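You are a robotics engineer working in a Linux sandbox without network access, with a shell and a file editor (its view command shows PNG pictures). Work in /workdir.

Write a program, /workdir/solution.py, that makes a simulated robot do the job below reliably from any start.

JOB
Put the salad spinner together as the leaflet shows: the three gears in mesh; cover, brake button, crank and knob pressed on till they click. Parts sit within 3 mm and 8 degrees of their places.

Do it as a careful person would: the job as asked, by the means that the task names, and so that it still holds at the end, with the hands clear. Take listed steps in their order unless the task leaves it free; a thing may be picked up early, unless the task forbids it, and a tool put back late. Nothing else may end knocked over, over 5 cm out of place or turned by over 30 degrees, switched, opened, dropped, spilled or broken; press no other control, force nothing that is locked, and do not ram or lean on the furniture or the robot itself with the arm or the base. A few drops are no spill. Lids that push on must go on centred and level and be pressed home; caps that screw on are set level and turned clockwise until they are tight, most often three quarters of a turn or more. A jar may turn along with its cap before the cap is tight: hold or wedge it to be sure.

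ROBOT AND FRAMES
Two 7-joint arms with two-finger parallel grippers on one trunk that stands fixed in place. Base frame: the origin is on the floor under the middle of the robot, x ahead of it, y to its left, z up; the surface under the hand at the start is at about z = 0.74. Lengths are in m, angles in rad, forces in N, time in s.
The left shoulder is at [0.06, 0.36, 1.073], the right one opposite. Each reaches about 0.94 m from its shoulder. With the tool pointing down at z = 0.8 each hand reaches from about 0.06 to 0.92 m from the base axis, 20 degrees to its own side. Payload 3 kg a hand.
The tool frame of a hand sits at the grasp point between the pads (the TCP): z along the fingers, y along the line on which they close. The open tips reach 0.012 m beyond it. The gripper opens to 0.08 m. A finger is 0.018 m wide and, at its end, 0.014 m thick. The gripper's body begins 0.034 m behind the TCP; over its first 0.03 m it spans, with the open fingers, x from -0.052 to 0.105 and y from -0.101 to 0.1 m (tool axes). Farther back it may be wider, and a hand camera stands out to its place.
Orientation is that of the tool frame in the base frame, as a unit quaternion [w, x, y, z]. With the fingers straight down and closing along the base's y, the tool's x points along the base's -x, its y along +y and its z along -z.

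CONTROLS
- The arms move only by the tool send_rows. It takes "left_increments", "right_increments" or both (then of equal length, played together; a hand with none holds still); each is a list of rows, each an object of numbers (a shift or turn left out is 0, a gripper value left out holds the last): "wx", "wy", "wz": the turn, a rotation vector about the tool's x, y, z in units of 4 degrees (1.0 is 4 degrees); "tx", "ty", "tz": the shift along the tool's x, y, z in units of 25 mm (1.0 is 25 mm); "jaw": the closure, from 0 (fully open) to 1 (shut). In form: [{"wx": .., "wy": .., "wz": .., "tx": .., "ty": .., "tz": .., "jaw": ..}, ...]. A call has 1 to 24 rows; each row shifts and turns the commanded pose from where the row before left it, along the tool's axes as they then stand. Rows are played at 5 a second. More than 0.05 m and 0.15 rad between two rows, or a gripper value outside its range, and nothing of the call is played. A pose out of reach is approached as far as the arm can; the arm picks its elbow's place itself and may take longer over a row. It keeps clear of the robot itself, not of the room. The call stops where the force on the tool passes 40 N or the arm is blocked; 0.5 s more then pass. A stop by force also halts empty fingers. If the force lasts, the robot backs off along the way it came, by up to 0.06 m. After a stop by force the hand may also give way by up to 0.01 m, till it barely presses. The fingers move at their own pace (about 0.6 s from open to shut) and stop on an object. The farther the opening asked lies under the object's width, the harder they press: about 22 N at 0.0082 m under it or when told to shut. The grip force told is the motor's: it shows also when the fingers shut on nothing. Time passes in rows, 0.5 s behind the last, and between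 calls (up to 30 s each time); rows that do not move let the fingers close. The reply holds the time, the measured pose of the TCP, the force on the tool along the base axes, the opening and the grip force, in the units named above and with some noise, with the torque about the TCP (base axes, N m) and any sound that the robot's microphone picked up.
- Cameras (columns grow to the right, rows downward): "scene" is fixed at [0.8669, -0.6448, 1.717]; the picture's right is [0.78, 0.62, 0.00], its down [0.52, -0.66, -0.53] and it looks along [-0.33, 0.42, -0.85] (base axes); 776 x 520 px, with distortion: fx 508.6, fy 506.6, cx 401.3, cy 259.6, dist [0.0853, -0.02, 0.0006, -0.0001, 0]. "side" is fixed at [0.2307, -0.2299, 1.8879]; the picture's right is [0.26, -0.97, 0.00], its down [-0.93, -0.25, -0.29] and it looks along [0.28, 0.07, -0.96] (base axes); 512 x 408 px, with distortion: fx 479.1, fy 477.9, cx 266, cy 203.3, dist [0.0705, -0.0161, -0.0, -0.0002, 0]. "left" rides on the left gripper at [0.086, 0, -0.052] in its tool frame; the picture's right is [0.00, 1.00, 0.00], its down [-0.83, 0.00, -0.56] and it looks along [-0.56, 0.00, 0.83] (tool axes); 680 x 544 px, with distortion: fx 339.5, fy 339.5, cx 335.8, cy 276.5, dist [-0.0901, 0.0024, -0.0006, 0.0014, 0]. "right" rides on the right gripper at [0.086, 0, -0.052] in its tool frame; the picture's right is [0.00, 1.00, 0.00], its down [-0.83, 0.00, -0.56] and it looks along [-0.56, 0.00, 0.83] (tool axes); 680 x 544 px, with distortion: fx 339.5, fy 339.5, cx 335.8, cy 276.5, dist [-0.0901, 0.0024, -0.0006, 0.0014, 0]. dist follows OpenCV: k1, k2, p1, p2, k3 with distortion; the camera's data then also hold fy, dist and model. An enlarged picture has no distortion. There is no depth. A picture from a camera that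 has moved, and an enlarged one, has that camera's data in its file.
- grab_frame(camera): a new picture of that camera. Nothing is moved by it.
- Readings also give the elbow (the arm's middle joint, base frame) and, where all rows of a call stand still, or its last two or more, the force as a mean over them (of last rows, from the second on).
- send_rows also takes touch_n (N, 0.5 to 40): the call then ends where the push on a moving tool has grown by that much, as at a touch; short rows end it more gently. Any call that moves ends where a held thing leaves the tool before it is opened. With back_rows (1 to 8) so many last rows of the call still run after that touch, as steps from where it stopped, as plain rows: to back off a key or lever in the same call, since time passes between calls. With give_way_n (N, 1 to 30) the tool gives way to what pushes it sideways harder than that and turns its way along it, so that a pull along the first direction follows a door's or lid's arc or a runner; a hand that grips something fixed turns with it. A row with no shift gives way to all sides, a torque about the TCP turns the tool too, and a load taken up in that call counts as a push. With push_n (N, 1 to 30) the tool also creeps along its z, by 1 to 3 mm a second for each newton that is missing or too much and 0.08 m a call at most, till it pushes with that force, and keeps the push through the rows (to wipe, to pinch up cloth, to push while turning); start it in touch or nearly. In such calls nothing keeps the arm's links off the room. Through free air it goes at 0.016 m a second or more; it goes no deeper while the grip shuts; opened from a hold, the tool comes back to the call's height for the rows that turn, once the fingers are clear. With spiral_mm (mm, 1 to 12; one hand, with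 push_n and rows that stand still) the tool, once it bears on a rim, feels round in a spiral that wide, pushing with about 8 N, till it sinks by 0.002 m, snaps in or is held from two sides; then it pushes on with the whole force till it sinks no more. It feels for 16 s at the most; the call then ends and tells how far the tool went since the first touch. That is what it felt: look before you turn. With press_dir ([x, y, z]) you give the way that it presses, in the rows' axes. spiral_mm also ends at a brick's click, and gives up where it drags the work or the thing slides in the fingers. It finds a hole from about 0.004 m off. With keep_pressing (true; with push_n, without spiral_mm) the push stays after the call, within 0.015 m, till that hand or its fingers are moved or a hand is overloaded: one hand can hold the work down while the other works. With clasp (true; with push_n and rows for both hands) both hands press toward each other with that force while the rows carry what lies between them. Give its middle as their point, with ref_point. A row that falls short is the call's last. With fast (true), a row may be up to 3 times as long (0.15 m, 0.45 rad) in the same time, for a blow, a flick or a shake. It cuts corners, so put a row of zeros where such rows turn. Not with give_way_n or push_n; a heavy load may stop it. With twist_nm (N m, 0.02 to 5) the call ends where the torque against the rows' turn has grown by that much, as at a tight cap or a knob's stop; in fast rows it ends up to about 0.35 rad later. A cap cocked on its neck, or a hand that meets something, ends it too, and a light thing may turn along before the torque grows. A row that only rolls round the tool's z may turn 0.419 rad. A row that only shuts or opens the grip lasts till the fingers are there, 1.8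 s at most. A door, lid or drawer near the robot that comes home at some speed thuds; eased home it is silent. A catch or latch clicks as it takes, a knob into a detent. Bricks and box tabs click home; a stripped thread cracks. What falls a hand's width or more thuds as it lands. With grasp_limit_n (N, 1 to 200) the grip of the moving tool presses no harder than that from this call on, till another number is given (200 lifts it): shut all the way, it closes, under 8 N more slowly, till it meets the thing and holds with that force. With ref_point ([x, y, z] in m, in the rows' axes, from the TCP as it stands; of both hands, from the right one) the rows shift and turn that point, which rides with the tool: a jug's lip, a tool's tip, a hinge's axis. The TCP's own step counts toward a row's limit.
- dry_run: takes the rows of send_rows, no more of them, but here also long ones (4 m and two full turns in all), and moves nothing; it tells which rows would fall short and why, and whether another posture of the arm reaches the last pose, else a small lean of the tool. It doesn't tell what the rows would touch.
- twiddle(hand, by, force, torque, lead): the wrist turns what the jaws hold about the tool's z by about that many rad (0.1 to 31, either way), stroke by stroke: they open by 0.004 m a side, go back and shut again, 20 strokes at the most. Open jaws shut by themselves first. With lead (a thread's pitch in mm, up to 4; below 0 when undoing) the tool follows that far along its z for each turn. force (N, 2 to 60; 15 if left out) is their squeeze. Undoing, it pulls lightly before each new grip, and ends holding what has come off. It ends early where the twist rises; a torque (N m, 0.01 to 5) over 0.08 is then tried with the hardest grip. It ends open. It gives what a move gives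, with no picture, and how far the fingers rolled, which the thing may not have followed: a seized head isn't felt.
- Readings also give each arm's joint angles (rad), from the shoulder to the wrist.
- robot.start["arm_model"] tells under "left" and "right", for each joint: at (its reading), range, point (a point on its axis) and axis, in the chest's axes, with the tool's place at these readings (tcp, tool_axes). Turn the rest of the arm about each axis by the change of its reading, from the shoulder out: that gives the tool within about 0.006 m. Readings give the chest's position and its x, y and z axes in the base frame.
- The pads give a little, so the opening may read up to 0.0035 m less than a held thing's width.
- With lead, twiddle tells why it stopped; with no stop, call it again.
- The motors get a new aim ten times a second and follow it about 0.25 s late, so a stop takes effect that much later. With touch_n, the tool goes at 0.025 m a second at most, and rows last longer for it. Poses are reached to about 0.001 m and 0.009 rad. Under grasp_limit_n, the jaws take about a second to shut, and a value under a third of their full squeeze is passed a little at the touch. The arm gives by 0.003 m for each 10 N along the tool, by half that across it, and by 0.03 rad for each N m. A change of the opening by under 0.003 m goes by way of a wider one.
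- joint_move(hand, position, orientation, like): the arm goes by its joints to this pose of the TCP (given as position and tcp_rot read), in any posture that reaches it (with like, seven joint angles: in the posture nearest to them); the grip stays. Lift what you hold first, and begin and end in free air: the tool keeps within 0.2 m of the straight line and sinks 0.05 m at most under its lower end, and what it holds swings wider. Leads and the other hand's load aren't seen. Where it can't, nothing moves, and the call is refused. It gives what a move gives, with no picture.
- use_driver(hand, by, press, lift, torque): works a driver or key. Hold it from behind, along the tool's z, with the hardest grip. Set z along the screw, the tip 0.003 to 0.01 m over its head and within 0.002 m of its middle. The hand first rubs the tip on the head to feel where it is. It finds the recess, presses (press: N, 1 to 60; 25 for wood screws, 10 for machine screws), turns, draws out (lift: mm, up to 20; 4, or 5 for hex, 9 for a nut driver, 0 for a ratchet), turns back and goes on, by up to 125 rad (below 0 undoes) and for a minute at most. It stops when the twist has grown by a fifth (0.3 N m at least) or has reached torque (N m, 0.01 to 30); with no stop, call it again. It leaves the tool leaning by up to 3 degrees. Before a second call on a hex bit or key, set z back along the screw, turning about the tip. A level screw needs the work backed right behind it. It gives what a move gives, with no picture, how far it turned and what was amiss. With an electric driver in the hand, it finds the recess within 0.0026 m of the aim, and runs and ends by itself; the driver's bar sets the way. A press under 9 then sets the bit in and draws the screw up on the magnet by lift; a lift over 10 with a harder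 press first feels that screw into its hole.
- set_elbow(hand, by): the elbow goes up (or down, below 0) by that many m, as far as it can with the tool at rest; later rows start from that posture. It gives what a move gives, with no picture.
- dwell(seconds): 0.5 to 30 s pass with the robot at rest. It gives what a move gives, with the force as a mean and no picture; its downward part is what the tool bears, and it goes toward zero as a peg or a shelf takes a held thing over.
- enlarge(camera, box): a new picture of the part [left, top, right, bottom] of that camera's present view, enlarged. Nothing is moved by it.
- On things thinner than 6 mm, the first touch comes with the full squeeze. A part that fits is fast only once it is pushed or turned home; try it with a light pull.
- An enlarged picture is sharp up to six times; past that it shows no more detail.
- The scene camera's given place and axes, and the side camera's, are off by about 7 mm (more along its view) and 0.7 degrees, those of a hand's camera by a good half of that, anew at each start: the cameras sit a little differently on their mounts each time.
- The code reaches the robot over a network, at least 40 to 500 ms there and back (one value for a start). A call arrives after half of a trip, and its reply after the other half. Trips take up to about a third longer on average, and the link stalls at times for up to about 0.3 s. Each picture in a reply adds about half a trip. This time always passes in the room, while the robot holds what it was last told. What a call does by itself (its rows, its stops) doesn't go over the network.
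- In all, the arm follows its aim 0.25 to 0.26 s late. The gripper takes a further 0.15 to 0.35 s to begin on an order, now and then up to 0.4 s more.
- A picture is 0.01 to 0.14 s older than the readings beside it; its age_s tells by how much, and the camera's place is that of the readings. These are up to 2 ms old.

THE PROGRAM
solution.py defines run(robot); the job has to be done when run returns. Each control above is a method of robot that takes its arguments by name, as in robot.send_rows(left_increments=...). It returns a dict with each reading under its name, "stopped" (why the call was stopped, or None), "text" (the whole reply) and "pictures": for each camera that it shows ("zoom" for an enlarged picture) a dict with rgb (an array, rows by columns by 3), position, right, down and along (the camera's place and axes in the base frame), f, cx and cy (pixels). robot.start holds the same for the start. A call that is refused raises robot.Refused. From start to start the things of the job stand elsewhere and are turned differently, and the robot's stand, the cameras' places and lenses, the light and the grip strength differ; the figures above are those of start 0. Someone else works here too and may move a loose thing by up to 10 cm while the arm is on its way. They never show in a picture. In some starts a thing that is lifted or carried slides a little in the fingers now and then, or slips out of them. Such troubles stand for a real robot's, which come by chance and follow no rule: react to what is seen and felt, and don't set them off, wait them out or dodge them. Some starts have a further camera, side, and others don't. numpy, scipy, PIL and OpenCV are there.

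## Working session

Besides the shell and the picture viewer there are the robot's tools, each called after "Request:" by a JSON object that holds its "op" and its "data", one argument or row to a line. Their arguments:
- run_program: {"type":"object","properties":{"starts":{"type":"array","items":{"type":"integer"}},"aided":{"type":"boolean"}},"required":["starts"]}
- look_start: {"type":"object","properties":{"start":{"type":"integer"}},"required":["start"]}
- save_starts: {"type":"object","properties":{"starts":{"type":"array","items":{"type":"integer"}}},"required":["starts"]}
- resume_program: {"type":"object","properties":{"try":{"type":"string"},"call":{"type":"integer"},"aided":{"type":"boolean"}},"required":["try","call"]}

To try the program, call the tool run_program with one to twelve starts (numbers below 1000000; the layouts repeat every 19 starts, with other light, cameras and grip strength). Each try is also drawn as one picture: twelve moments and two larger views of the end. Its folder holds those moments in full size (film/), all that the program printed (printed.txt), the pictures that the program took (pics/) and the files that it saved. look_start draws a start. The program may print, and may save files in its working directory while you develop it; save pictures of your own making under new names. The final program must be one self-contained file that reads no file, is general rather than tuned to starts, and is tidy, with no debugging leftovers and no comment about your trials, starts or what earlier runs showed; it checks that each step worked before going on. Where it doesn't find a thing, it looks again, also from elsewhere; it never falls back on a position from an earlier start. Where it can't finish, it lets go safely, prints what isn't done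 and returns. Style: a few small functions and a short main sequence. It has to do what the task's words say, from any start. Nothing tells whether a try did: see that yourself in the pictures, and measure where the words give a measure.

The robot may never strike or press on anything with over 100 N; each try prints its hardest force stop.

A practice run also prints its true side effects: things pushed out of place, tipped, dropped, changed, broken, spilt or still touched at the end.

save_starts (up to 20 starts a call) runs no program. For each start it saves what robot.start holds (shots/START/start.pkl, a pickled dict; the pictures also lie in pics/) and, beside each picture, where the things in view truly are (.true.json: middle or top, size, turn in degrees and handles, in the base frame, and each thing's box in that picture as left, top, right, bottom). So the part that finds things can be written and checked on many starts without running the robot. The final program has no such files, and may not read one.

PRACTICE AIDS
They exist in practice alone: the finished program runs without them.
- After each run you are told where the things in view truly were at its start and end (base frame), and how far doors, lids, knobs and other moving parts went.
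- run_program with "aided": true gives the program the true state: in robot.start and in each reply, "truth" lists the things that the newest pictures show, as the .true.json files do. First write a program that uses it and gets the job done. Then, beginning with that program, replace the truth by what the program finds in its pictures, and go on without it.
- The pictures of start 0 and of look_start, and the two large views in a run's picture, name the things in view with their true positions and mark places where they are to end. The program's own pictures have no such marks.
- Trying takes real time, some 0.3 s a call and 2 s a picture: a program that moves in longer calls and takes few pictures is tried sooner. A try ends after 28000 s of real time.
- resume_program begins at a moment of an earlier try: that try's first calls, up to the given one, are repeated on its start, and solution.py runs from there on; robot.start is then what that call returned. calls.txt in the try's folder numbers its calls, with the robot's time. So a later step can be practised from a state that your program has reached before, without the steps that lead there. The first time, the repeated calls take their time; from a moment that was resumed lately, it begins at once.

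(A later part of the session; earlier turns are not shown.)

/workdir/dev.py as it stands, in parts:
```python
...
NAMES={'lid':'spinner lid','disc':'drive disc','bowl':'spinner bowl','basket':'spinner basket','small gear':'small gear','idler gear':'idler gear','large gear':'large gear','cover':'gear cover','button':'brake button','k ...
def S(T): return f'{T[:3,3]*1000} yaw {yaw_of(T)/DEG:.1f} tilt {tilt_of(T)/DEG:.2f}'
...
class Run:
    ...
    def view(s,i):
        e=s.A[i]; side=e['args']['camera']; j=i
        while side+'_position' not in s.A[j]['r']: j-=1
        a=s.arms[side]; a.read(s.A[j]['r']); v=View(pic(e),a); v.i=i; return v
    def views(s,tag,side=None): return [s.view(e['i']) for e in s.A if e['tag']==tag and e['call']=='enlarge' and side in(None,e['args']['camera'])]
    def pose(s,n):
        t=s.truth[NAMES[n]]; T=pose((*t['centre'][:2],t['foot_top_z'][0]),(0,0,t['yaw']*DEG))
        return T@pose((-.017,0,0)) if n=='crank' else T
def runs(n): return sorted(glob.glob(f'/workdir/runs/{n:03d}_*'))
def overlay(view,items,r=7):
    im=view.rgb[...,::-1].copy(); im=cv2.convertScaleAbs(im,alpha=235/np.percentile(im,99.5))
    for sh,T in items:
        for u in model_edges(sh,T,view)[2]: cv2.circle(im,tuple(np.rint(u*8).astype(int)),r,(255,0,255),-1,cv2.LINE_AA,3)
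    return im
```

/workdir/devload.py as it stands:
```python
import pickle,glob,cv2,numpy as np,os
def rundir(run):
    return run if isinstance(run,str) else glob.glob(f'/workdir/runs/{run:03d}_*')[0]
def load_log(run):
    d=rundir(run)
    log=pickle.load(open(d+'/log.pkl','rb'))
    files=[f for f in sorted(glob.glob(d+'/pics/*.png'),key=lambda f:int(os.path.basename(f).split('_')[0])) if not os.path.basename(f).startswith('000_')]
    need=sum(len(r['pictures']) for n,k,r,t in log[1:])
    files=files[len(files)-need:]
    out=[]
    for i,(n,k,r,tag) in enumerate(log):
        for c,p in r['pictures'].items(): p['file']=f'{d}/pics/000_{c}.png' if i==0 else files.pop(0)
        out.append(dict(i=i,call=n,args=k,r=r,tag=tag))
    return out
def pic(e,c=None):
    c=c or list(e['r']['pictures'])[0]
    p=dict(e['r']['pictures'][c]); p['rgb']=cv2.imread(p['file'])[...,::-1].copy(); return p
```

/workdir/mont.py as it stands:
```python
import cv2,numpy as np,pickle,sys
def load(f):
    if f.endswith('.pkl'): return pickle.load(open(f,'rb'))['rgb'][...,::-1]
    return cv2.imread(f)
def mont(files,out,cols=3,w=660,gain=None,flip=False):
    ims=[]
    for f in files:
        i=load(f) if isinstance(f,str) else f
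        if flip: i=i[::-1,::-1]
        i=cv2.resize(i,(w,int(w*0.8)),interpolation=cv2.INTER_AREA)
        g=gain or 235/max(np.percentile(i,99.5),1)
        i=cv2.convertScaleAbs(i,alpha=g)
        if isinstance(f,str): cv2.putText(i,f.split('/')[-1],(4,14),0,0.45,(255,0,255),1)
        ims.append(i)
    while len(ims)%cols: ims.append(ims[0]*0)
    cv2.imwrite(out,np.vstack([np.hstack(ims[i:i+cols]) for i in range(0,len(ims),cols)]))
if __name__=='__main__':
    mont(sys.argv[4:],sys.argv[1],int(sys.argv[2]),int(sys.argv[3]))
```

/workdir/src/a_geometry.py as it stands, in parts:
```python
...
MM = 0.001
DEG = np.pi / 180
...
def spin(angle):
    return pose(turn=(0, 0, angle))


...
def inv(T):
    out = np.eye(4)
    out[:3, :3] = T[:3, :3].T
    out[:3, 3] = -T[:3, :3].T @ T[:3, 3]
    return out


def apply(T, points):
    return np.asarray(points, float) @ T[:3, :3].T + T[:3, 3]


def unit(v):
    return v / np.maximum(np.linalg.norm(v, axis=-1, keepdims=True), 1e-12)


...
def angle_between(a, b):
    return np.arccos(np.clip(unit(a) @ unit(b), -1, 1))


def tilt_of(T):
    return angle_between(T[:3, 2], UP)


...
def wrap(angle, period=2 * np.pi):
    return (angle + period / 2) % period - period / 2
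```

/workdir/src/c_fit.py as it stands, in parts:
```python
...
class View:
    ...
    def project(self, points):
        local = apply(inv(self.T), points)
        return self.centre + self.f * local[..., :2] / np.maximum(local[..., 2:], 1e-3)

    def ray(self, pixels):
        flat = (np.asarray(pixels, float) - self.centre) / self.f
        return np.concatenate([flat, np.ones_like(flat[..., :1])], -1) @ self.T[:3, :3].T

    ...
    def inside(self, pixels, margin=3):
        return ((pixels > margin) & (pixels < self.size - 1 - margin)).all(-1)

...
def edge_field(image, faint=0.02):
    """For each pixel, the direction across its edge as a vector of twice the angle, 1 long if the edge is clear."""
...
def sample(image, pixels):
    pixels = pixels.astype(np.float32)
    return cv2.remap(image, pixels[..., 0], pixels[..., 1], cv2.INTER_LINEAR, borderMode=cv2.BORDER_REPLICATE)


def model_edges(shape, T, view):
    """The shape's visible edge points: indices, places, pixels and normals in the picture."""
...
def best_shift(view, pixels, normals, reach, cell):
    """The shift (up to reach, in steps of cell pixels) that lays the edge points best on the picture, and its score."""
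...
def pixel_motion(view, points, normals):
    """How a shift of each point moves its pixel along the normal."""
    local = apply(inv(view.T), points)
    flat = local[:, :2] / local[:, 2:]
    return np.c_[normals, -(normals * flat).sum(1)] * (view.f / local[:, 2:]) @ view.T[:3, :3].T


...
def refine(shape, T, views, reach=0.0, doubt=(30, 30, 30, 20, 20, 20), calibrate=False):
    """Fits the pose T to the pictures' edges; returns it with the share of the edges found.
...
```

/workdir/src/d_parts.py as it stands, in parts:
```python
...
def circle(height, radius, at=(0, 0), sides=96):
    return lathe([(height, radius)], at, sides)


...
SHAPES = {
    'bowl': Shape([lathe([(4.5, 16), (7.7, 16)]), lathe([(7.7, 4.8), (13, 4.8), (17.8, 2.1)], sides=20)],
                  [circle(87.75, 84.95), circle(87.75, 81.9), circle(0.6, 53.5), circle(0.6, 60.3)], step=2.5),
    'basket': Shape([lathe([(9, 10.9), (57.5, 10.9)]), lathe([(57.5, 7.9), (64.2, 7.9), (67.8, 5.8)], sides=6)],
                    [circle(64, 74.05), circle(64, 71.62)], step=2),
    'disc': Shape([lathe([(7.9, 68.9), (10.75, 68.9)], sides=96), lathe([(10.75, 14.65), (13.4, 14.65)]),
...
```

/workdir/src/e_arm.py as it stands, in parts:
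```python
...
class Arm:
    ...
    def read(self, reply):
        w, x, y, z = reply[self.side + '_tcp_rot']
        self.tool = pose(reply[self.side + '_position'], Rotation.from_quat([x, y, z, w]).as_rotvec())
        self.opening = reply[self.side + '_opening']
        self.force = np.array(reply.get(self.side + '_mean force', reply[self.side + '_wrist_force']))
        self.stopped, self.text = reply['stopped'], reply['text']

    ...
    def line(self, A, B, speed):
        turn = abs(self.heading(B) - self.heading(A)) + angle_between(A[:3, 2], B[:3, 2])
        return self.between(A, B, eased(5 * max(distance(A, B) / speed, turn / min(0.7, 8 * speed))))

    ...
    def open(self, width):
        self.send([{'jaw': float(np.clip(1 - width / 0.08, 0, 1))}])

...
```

View /workdir/v/a.png

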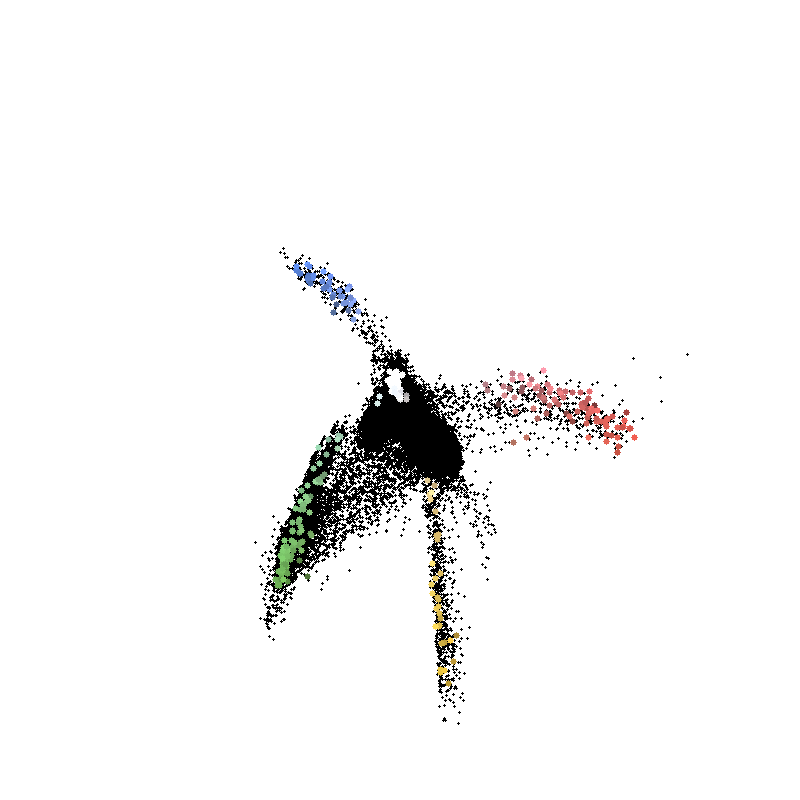

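```bash
cd /workdir && cat > t8.py <<'E'
exec(open('dev.py').read())
MT=pickle.load(open('MT7.pkl','rb'))
def textured_points(views):
    sift = cv2.SIFT_create(contrastThreshold=0.02)
    found = [(v, *sift.detectAndCompute(cv2.cvtColor(v.rgb, cv2.COLOR_RGB2GRAY), None)) for v in views]
    points = []
    for (a, keys_a, codes_a), (b, keys_b, codes_b) in itertools.combinations(found, 2):
        for best, second in cv2.BFMatcher().knnMatch(codes_a, codes_b, k=2):
            if best.distance < 0.8 * second.distance:
                rays=[unit(a.ray(keys_a[best.queryIdx].pt)),unit(b.ray(keys_b[best.trainIdx].pt))]
                P=[np.eye(3)-np.outer(r,r) for r in rays]; E=[a.T[:3,3],b.T[:3,3]]
                p=np.linalg.solve(sum(P)+1e-9*np.eye(3),sum(x@e for x,e in zip(P,E)))
                gap=np.linalg.norm(P[0]@(p-E[0]))
                if gap<.006 and angle_between(*rays)>.15: points.append(p)
    return np.array(points)
ims=[]
for d in runs(7):
    R=Run(d); vs=R.views('survey')
    for v in vs: v.arm.mount=MT[d,v.arm.side]
    t=time.time(); P=textured_points(vs); t=time.time()-t
    if 'spinner leaflet' not in R.truth: print('no truth'); continue
    T=R.pose('leaflet'); Q=apply(inv(T),P); hi=Q[(Q[:,2]>.03)&(Q[:,2]<.3)&(abs(Q[:,1])<.15)&(abs(Q[:,0])<.3)]
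    k=np.polyfit(hi[:,2],hi[:,1],1); ok=abs(np.polyval(k,hi[:,2])-hi[:,1])<.01; k=np.polyfit(hi[ok,2],hi[ok,1],1)
    print(d[-3:],len(P),len(hi),ok.sum(),((Q[:,2]>.1)&(Q[:,2]<.3)).sum(),k*(1,1000),hi[ok].min(0),hi[ok].max(0),'%.1fs'%t)
E
python3 t8.py
```

```text
190 277 92 90 55 [  0.6  -98.77] [-0.07 -0.08  0.04] [ 0.15 -0.01  0.15] 0.5s
191 284 99 67 45 [  0.57 -99.43] [-0.2  -0.08  0.03] [ 0.14 -0.03  0.13] 0.5s
192 236 104 100 77 [  0.58 -98.45] [-0.2  -0.08  0.03] [0.21 0.01 0.18] 0.4s
194 264 65 51 8 [  0.55 -96.97] [-0.2  -0.08  0.04] [-0.   -0.05  0.09] 0.5s
198 284 109 105 11 [  0.59 -98.96] [-0.2  -0.08  0.03] [ 0.21 -0.03  0.12] 0.5s
199 243 47 45 5 [  0.56 -97.16] [-0.18 -0.08  0.03] [ 0.15 -0.05  0.08] 0.5s
200 223 77 59 17 [  0.49 -92.03] [-0.16 -0.08  0.03] [ 0.11 -0.05  0.1 ] 0.5s
201 296 68 54 19 [  0.41 -89.41] [-0.16 -0.08  0.04] [ 0.15 -0.06  0.09] 0.5s
202 374 199 177 140 [  0.58 -99.02] [-0.21 -0.08  0.03] [0.2  0.02 0.2 ] 0.6s
204 367 147 132 80 [   0.58 -100.24] [-0.19 -0.08  0.03] [ 0.2  -0.01  0.16] 0.6s
205 209 77 75 26 [   0.6  -100.69] [-0.21 -0.08  0.03] [ 0.21 -0.02  0.13] 0.5s
207 426 236 229 80 [  0.58 -99.18] [-0.2  -0.08  0.03] [ 0.2  -0.02  0.13] 0.5s
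```

```bash
cd /workdir && cat > src/f_survey.py <<'E'
# ---------------------------------------------------------------- the survey of the table

TABLE, BOARD = 0.74, 0.012
CORNER, EXTENT, CELL = np.array([0.1, -0.85]), np.array([1.1, 1.7]), 2 * MM
HUES = {'red': (-5, 25, 0.3), 'blue': (122, 25, 0.2), 'green': (-127, 15, 0.3), 'yellow': (-80, 12, 0.42),
        'wood': (-50, 24, 0.11)}


def plan_view(view, height):
    """The picture redrawn as a map of the level plane at this height; rows run along x."""
    cells = np.float32([(100, 150), (750, 150), (750, 400), (100, 400)])
    pixels = view.project(np.c_[CORNER + CELL * cells[:, ::-1], np.full(4, height)]).astype(np.float32)
    size = tuple(int(n) for n in EXTENT[::-1] / CELL)
    return cv2.warpPerspective(view.image, cv2.getPerspectiveTransform(pixels, cells), size, borderValue=(np.nan,) * 3)


def tinted(view, plan, hue):
    """Where a map has this hue, measured against the table's colour."""
    def chroma(image):
        return image[..., 0] - image[..., 1], image[..., 2] - image[..., 1]
    (u, v), (table_u, table_v) = chroma(plan), chroma(plan_view(view, TABLE)[100:400:4, 175:675:4])
    u, v = u - np.nanpercentile(table_u, 35), v - np.nanpercentile(table_v, 70)
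    angle, within, strength = HUES[hue]
    return (u * u + v * v > strength ** 2) & (np.abs(wrap(np.arctan2(v, u) - angle * DEG)) < within * DEG)


def likeness(view, level, hue, radius, height):
    """A map of how much each place looks like a patch of this hue or, without a hue, like a ring."""
    plan = plan_view(view, level + height * MM)
    r = radius * MM / CELL
    y, x = np.mgrid[-int(r) - 12:int(r) + 13, -int(r) - 12:int(r) + 13]
    away = np.hypot(x, y) + 1e-6
    if hue:
        inner, outer = away <= r, np.abs(away - r - 9) < 3
        return cv2.filter2D(tinted(view, plan, hue).astype(np.float32), -1, inner / inner.sum() - outer / outer.sum())
    field = np.nan_to_num(edge_field(plan))
    ring = np.exp(-0.5 * ((away - r) / 1.3) ** 2)
    kernels = np.array([x * x - y * y, 2 * x * y]) * ring / ring.sum() / away ** 2
    return sum(cv2.filter2D(field[..., k], -1, kernels[k]) for k in (0, 1))


def likely_spots(part, views, levels, count=8):
    """Where the part's middle may be, likeliest first."""
    maps = []
    for level in levels:
        each = np.sort([sum(likeness(view, level, *mark) for mark in part.marks) for view in views], axis=0)
        maps.append(each[-max(2, len(views) // 2):].mean(0))
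    best, level = np.max(maps, axis=0), np.argmax(maps, axis=0)
    spots = []
    while len(spots) < count and best.max() > 0.08:
        i, j = np.unravel_index(best.argmax(), best.shape)
        spots.append(np.array([*CORNER + CELL * np.array([i, j]), levels[level[i, j]] + part.shape.middle[2],best.max()]))
        cv2.circle(best, (int(j), int(i)), int(part.shape.radius / CELL) + 5, 0, -1)
    return spots


E
cat > t8.py <<'E'
exec(open('dev.py').read())
MT=pickle.load(open('MT7.pkl','rb'))
from types import SimpleNamespace as NS
MK={'bowl':[(None,84,88),(None,57,1),(None,16,7)],'basket':[(None,73,64),(None,50,5)],'disc':[('green',69,10)],'lid':[(None,87,9),(None,10,18)],'small gear':[('red',12,7)],'idler gear':[('blue',14,7)],'large gear':[('yellow',23,10)],'cover':[('green',12,35)],'button':[('red',12,16)],'crank':[('green',18,8)],'knob':[(None,13,18)]}
cal=int(sys.argv[1])
for d in runs(7):
    R=Run(d); vs=R.views('survey')
    if cal:
        for v in vs: v.arm.mount=MT[d,v.arm.side]
    s=d[-3:]; t=time.time()
    for n in sys.argv[2:] or MK:
        sp=likely_spots(NS(marks=MK[n],shape=SHAPES[n]),vs,(TABLE,TABLE+BOARD))
        c=np.array(R.truth[NAMES[n]]['centre']); e=[np.linalg.norm(p[:2]-c[:2])*1000 for p in sp]; k=int(np.argmin(e))
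        o=[p[3] for i,p in enumerate(sp) if i!=k]+[0]
        s+=f' {n[:3]} {k}/{e[k]:.0f} {sp[k][3]*100:.0f}:{max(o)*100:.0f}'
    print(s,'%.0fs'%(time.time()-t))
E
python3 t8.py 1
```

```text
190 bow 0/1 179:83 bas 1/2 91:98 dis 0/1 99:12 lid 0/1 119:92 sma 1/0 83:96 idl 0/1 80:33 lar 0/2 91:33 cov 0/11 100:54 but 0/1 98:69 cra 0/5 66:57 kno 0/2 71:65 13s
191 bow 0/5 165:85 bas 1/2 89:100 dis 0/2 97:13 lid 0/1 119:94 sma 1/2 80:91 idl 0/2 78:32 lar 0/1 89:16 cov 0/7 84:57 but 0/1 98:72 cra 0/8 64:57 kno 3/85 61:72 13s
192 bow 0/0 177:90 bas 0/1 105:98 dis 0/1 98:11 lid 0/2 125:90 sma 1/2 94:95 idl 0/0 96:32 lar 0/6 88:30 cov 0/13 100:53 but 0/3 97:76 cra 0/8 64:60 kno 4/3 59:66 12s
194 bow 0/1 177:95 bas 1/6 66:98 dis 0/1 99:13 lid 0/2 120:85 sma 1/2 94:95 idl 0/1 99:49 lar 0/4 58:9 cov 0/10 100:51 but 0/2 96:68 cra 0/5 67:60 kno 4/1 64:71 12s
198 bow 0/2 169:91 bas 1/3 78:81 dis 0/1 90:17 lid 0/2 112:87 sma 0/1 95:89 idl 0/2 95:39 lar 0/6 81:32 cov 0/13 67:55 but 1/1 93:98 cra 1/7 58:59 kno 5/123 54:71 12s
199 bow 0/2 169:106 bas 4/24 48:89 dis 0/1 99:17 lid 0/1 113:79 sma 0/3 99:95 idl 0/1 96:35 lar 0/3 92:33 cov 0/12 95:56 but 1/1 98:100 cra 0/7 62:58 kno 3/227 63:77 12s
200 bow 0/1 171:95 bas 5/0 52:81 dis 0/3 97:14 lid 0/2 114:87 sma 1/1 88:93 idl 0/1 93:22 lar 0/4 85:27 cov 0/16 95:50 but 0/1 97:81 cra 7/8 41:56 kno 5/222 54:65 12s
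201 bow 0/1 169:74 bas 0/4 84:79 dis 0/1 94:13 lid 0/2 118:87 sma 0/1 100:95 idl 0/1 97:33 lar 0/4 75:33 cov 1/11 67:70 but 1/3 91:100 cra 0/4 64:58 kno 6/3 55:70 12s
202 bow 0/1 181:84 bas 1/5 83:103 dis 0/1 97:11 lid 0/1 125:84 sma 1/3 83:93 idl 0/0 92:33 lar 0/2 86:43 cov 0/14 100:51 but 0/2 99:76 cra 0/8 65:51 kno 1/168 66:71 12s
204 bow 0/1 177:84 bas 0/3 97:95 dis 0/2 99:11 lid 0/3 129:87 sma 0/0 95:94 idl 0/1 97:35 lar 0/2 86:35 cov 0/15 100:64 but 0/2 97:78 cra 0/3 64:56 kno 5/4 57:80 13s
205 bow 0/2 186:98 bas 1/1 87:104 dis 0/2 99:14 lid 0/2 121:93 sma 1/2 94:96 idl 0/2 92:33 lar 0/1 89:26 cov 0/11 100:72 but 0/1 96:71 cra 0/6 67:58 kno 6/2 58:84 13s
207 bow 0/1 175:91 bas 1/4 75:100 dis 0/8 91:13 lid 0/2 121:87 sma 1/2 81:92 idl 0/4 81:38 lar 0/2 83:9 cov 0/13 100:53 but 0/2 94:58 cra 0/2 66:52 kno 5/3 54:84 13s
```

```bash
cd /workdir && cat > src/g_search.py <<'E'
def slide(shape, T, views, reach, grain):
    """Shifts T to where the shape's edges, blurred by grain, lie best on the pictures; returns a score and the pose."""
    middle = apply(T, shape.middle)
    motions, shifts, score = [], [], 0
    for view in views:
        _, _, pixels, normals = model_edges(shape, T, view)
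        if len(pixels) < 8:
            return 0, T
        scale = view.scale(middle)
        shift, match = best_shift(view, pixels, normals, reach * scale, max(1, round(grain * scale)))
        motions.append(pixel_motion(view, np.array([middle, middle]), np.eye(2)) / scale)
        shifts.append(shift / scale)
        score += match / len(views)
    J, shifts = np.concatenate(motions), np.concatenate(shifts)
    step = np.linalg.solve(J.T @ J + 1e-3 * np.eye(3), J.T @ shifts)
    return score / (1 + (np.linalg.norm(J @ step - shifts) / (6 * grain)) ** 2), pose(step) @ T


def attitudes(tilts, period, step):
    """Rotations with these tilts to all sides and turns about the part's own axis (degrees)."""
    for tilt in np.array(tilts) * DEG:
        for side in np.linspace(0, 2 * np.pi, max(1, round(20 * np.sin(tilt) ** 0.7)), endpoint=False):
            for turn in np.arange(0, period, step) * DEG:
                yield spin(side) @ pose(turn=(tilt, 0, 0)) @ spin(turn - side)


def search(part, views, spot, tiers=((0,), (10, 20, 33, 48), (63, 77, 90, 105, 120, 140, 160, 180))):
    """Finds a part's pose near a spot with no guess of its attitude; returns it with the share of edges found."""
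    shape = part.shape
    grain = 0.7 * MM + shape.radius / 50
    best, quality = None, 0
    for tilts in tiers:
        guesses = [pose(spot) @ R @ pose(-shape.middle) for R in attitudes(tilts, part.period, part.step)]
        ranked = sorted((slide(shape, T, views, 0.025, grain) for T in guesses), key=lambda fit: -fit[0])
        for _, T in ranked[:5]:
            T, _ = refine(shape, T, views)
            turns = [slide(shape, T @ spin(a * DEG), views, 0, grain / 2) for a in part.twins]
            T, found = refine(shape, max(turns, key=lambda fit: fit[0])[1], views)
            if DEBUG: print('   ',tilts[0],round(_,2),round(ranked[0][0],2),S(T),round(found,2))
            if found > quality:
                best, quality = T, found
        if quality > part.sure:
            break
    return best, quality
DEBUG=0
E
cat > t9.py <<'E'
exec(open('dev.py').read())
MT=pickle.load(open('MT7.pkl','rb'))
from types import SimpleNamespace as NS
PP={'bowl':(1,1,[0]),'basket':(1,1,range(0,60,6)),'disc':(1,1,range(0,90,6)),'lid':(1,1,range(0,360,4)),'small gear':(36,9,range(0,180,36)),'idler gear':(30,10,[0]),'large gear':(18,6,range(0,90,18)),'cover':(360,12,[0,180]),'button':(1,1,[0]),'crank':(360,15,[0]),'knob':(1,1,[0])}
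P={n:NS(shape=SHAPES[n],period=a,step=b,twins=c,sure=.62) for n,(a,b,c) in PP.items()}
rng=np.random.default_rng(0)
DEBUG=len(sys.argv)>2
for n in sys.argv[1].split(','):
  for d in runs(7):
    if DEBUG and d[-3:] not in sys.argv[2:]: continue
    R=Run(d); vs=R.views(n)
    if not vs: continue
    for v in vs: v.arm.mount=MT[d,v.arm.side]
    tr=R.truth[NAMES[n]]; c=np.array(tr['centre']); t=time.time()
    T,q=search(P[n],vs,c+rng.normal(0,.004,3))
    print(d[-3:],n,(apply(T,SHAPES[n].middle)-c)*1000,'tilt %.1f/%.1f yaw %.0f/%.0f q %.2f %.0fs'%(tilt_of(T)/DEG,tr['tilt'],np.arctan2(T[1,0],T[0,0])/DEG,tr['yaw'],q,time.time()-t),flush=True)
E
(python3 t9.py 'knob,button,basket,small gear,idler gear' > v/o1.txt & python3 t9.py 'large gear,crank,cover' > v/o2.txt; wait); cat v/o1.txt v/o2.txt
```

```text
190 knob [-0.17 -0.02 -1.33] tilt 0.8/0.0 yaw 4/38 q 0.83 0s
191 knob [ 2.89  3.96 -5.59] tilt 38.5/90.0 yaw -5/-99 q 0.33 1s
192 knob [-0.22 -0.03  0.72] tilt 0.5/0.0 yaw 1/-125 q 0.80 0s
194 knob [ 0.13 -0.06  0.21] tilt 0.1/0.0 yaw 1/55 q 0.78 0s
198 knob [-0.48 -0.23  0.26] tilt 0.9/0.0 yaw 1/127 q 0.73 0s
199 knob [ 0.3  -0.33 -0.06] tilt 1.2/0.0 yaw 1/125 q 0.79 0s
200 knob [ 0.12 -0.08  1.16] tilt 87.4/90.0 yaw 62/-89 q 0.57 1s
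201 knob [-0.31 -0.48 -0.35] tilt 0.8/0.0 yaw 0/-118 q 0.75 0s
202 knob [ 0.57 -0.53  3.86] tilt 0.1/0.0 yaw 2/-90 q 0.79 0s
204 knob [ 0.01  0.26 -1.36] tilt 0.7/0.0 yaw -6/-108 q 0.76 0s
205 knob [0.21 0.19 1.17] tilt 0.7/0.0 yaw 6/12 q 0.84 0s
207 knob [ 0.14  0.2  -0.26] tilt 1.1/0.0 yaw -13/87 q 0.76 0s
201 button [-0.41 -0.55 -0.67] tilt 57.7/52.0 yaw -11/80 q 0.57 1s
194 basket [ 3.21  1.65 -2.86] tilt 10.1/10.0 yaw 12/-165 q 0.48 2s
199 basket [3.81 1.2  0.68] tilt 10.6/12.0 yaw -10/-151 q 0.47 3s
200 basket [ 3.33  0.92 -4.1 ] tilt 10.1/11.0 yaw 46/-90 q 0.48 3s
202 basket [10.34  0.18 10.93] tilt 33.2/7.0 yaw 54/31 q 0.45 3s
200 small gear [-0.74 -0.48 -1.42] tilt 54.5/54.0 yaw 110/-70 q 0.89 3s
190 idler gear [ 0.62 -0.02  1.16] tilt 47.9/48.0 yaw 23/-156 q 0.89 2s
191 idler gear [0.5  0.69 4.45] tilt 39.6/39.0 yaw 22/22 q 0.74 2s
201 idler gear [-0.23 -0.1  -1.67] tilt 28.4/28.0 yaw 11/-108 q 0.88 3s
192 large gear [-0.1  -0.09  1.26] tilt 20.1/20.0 yaw 65/64 q 0.86 4s
198 large gear [  2.61   5.72 -25.92] tilt 76.1/30.0 yaw 72/168 q 0.32 10s
199 large gear [ 43.46 -19.06 -59.54] tilt 63.0/16.0 yaw 55/-89 q 0.34 9s
200 large gear [-39.58  15.3   77.26] tilt 114.8/16.0 yaw 115/-170 q 0.34 9s
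201 crank [ 0.1   0.47 -0.39] tilt 16.1/16.0 yaw 166/166 q 0.88 6s
204 crank [-0.46  0.01 -0.78] tilt 11.0/13.0 yaw 173/172 q 0.77 6s
205 crank [-0.79  0.36  2.02] tilt 19.1/19.0 yaw -172/-172 q 0.85 6s
207 crank [ 0.63 -0.36 -1.24] tilt 15.9/16.0 yaw -39/-39 q 0.90 1s
190 cover [ 0.17  0.07 -0.83] tilt 9.1/9.0 yaw -113/-113 q 0.63 7s
191 cover [ 0.24  0.14 -0.37] tilt 8.3/9.0 yaw -55/-55 q 0.67 1s
192 cover [-0.3  -0.33  0.63] tilt 10.4/11.0 yaw 179/179 q 0.70 7s
194 cover [-0.06  0.54 -0.69] tilt 7.1/7.0 yaw -115/-115 q 0.65 7s
198 cover [-0.32  0.05  0.74] tilt 7.7/8.0 yaw 102/102 q 0.59 21s
199 cover [ 0.22 -0.6   0.11] tilt 8.2/8.0 yaw -78/-78 q 0.69 1s
200 cover [-0.05  0.19  1.49] tilt 8.3/8.0 yaw -11/-10 q 0.65 1s
204 cover [-0.16  0.1  -1.26] tilt 8.4/9.0 yaw -18/-18 q 0.61 21s
205 cover [-0.6  0.5  0.8] tilt 8.2/8.0 yaw -94/-94 q 0.67 1s
```

```bash
cd /workdir && rm -f v/a.png && cat > t10.py <<'E'
src=open('t9.py').read(); exec(src[:src.index('DEBUG=')])
ims=[]
for a in sys.argv[1:]:
    k,n=a.split(':'); d=runs(7)[[x[-3:] for x in runs(7)].index(k)]
    R=Run(d); vs=R.views(n)
    for v in vs: v.arm.mount=MT[d,v.arm.side]
    tr=R.truth[NAMES[n]]; c=np.array(tr['centre'])
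    T,q=search(P[n],vs,c); print(a,S(T),q)
    ims+=[overlay(v,[(SHAPES[n],T)]) for v in vs]
mont(ims,'v/a.png',4,500,gain=1)
E
python3 t10.py 191:knob 200:knob 194:basket 202:basket "198:large gear" "199:large gear"
```

```text
191:knob [ 424.52 -238.62  751.48] yaw 47.4 tilt 90.95 0.63952583
200:knob [ 454.28 -370.09  752.54] yaw 14.2 tilt 87.32 0.5681702
194:basket [718.48 378.   754.92] yaw 21.6 tilt 23.60 0.5118294
202:basket [421.98 477.31 747.54] yaw 31.2 tilt 7.04 0.7983934
198:large gear [586.53 390.33 715.72] yaw 29.7 tilt 105.05 0.3386472
199:large gear [547.58  12.92 760.28] yaw 70.5 tilt 117.52 0.36495835
```

View /workdir/v/a.png

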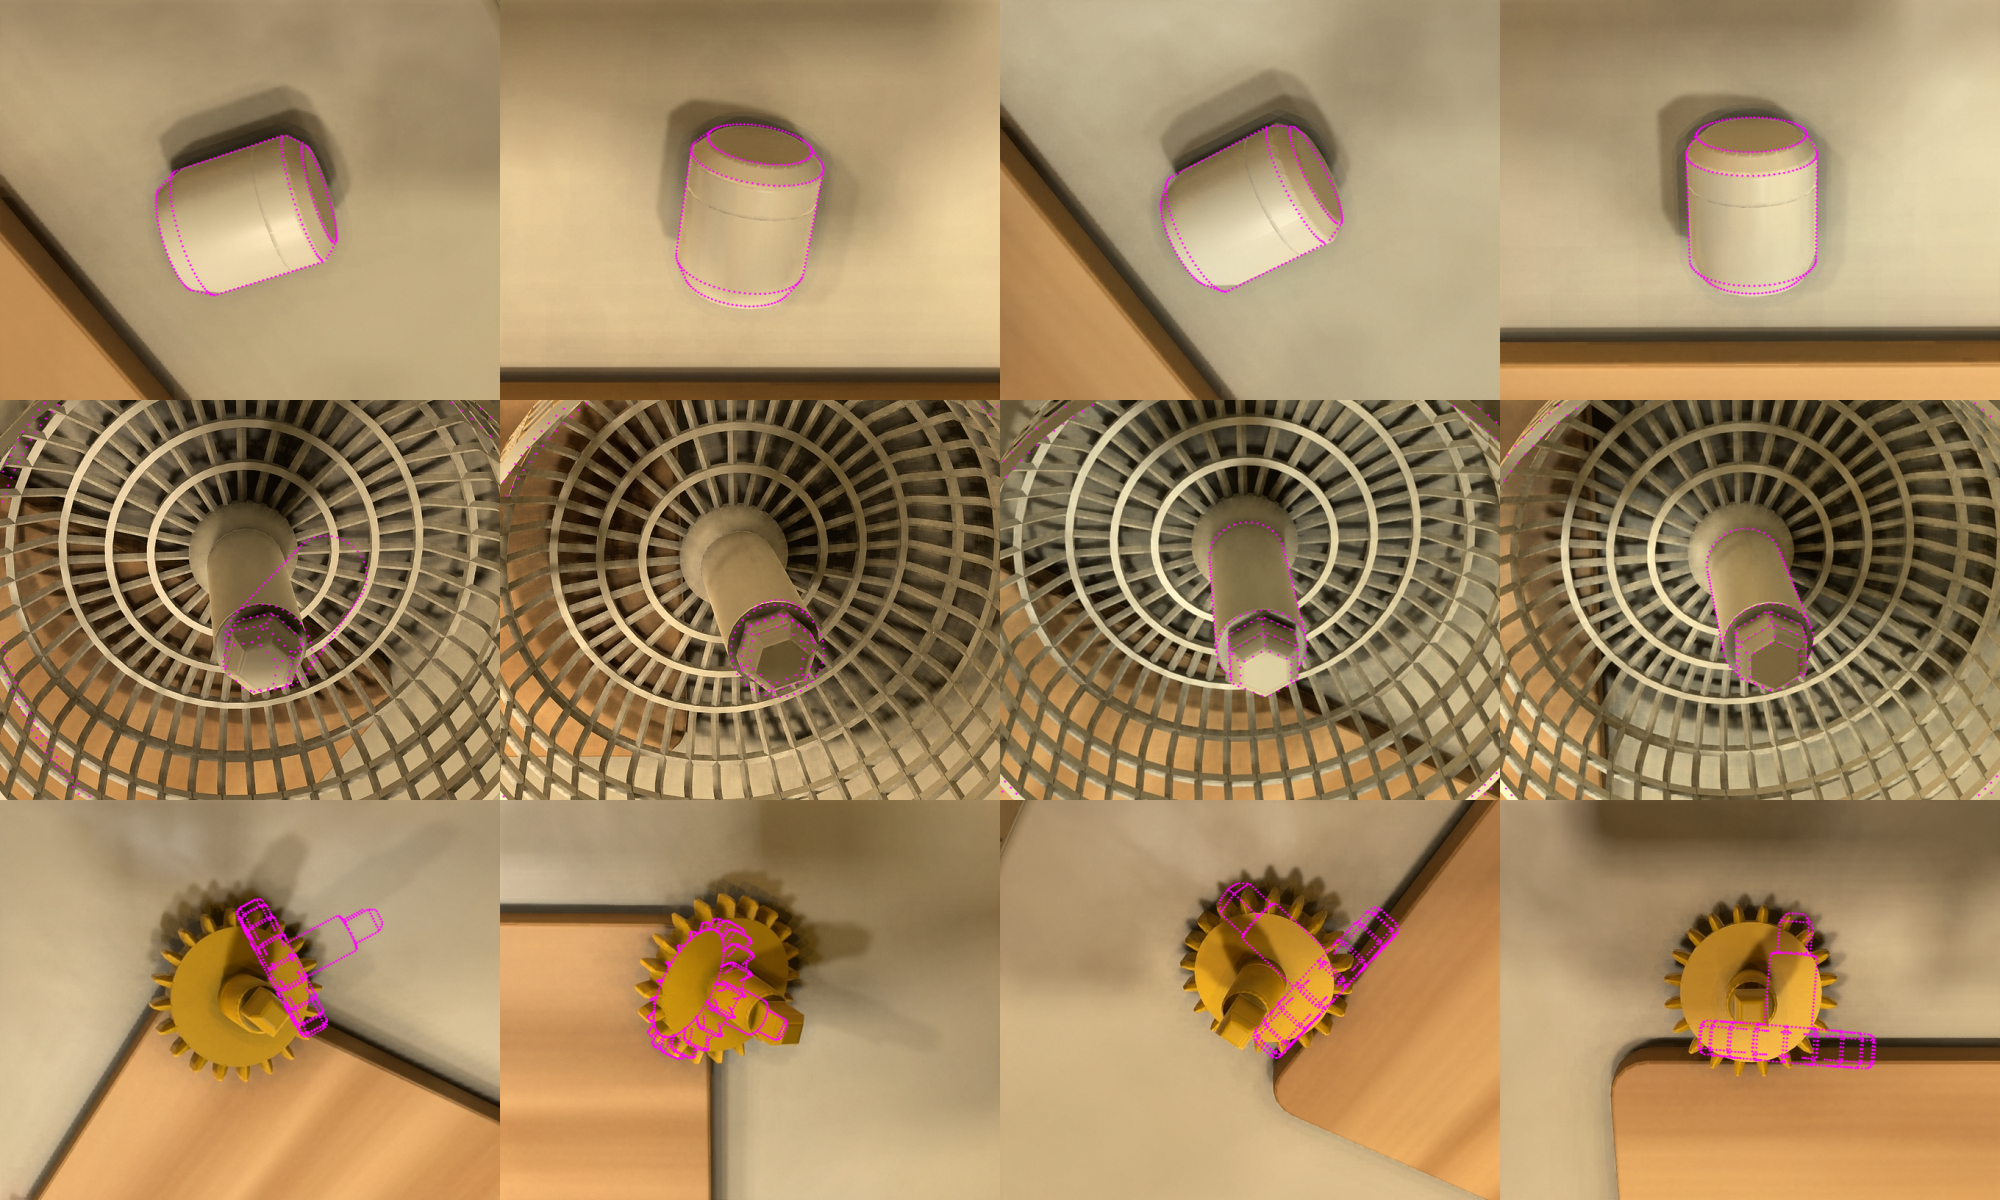

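```bash
cd /workdir && rm -f v/a.png && cat > t11.py <<'E'
src=open('t9.py').read(); exec(src[:src.index('DEBUG=')])
# radial profile of the basket and knob seam
d=runs(7)[8]; R=Run(d); vs=R.views('basket')
for v in vs: v.arm.mount=MT[d,v.arm.side]
T,q=search(P['basket'],vs,np.array(R.truth[NAMES['basket']]['centre'])); print(S(T),q)
R6=Run(runs(6)[0]); 
def rz(vs,T,rs,zs):
    out=np.zeros((len(zs),len(rs)))
    a=np.linspace(0,2*np.pi,120,endpoint=False)
    for i,z in enumerate(zs):
        pts=lambda dr: np.stack([np.outer(rs+dr,np.cos(a)),np.outer(rs+dr,np.sin(a)),np.full((len(rs),len(a)),z)],-1)*MM
        for v in vs:
            p0,p1=[v.project(apply(T,pts(dr))) for dr in(-.25,.25)]
            g=(sample(v.image,p1)-sample(v.image,p0)).mean(-1)*v.inside(p0)
            out[i]+=g.mean(1)
    return out
rs=np.arange(8,76,.1); zs=np.arange(0,66,.25)
o=rz(vs,T,rs,zs)
im=np.clip(128+o*500,0,255).astype(np.uint8); im=cv2.resize(im[::-1],None,fx=2,fy=4)
for r in range(10,76,5): cv2.putText(im,str(r),(int((r-8)*20),15),0,.5,0); cv2.line(im,(int((r-8)*20),0),(int((r-8)*20),8),0)
cv2.imwrite('v/a.png',im)
from scipy.ndimage import maximum_filter
for sg in (1,-1):
    m=(maximum_filter(sg*o,size=(40,30))==sg*o)&(sg*o>.12)
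    print(sg,[(round(rs[j],1),zs[i],round(o[i,j],2)) for i,j in zip(*np.nonzero(m))])
E
python3 t11.py | sed 's/np.float64//g'
```

```text
[421.98 477.31 747.54] yaw 31.2 tilt 7.04 0.7983934
1 [((25.7), (2.75), (0.8)), ((37.6), (2.75), (0.76)), ((50.6), (2.75), (0.66)), ((63.5), (13.5), (0.23)), ((8.8), (55.75), (0.16)), ((11.9), (61.75), (0.17))]
-1 [((16.1), (2.25), (-0.26)), ((28.1), (2.75), (-0.71)), ((40.0), (2.75), (-0.7)), ((53.0), (2.75), (-0.64)), ((65.9), (13.5), (-0.15)), ((13.3), (57.25), (-0.13)), ((10.4), (61.75), (-0.17)), ((8.0), (64.75), (-0.12))]
```

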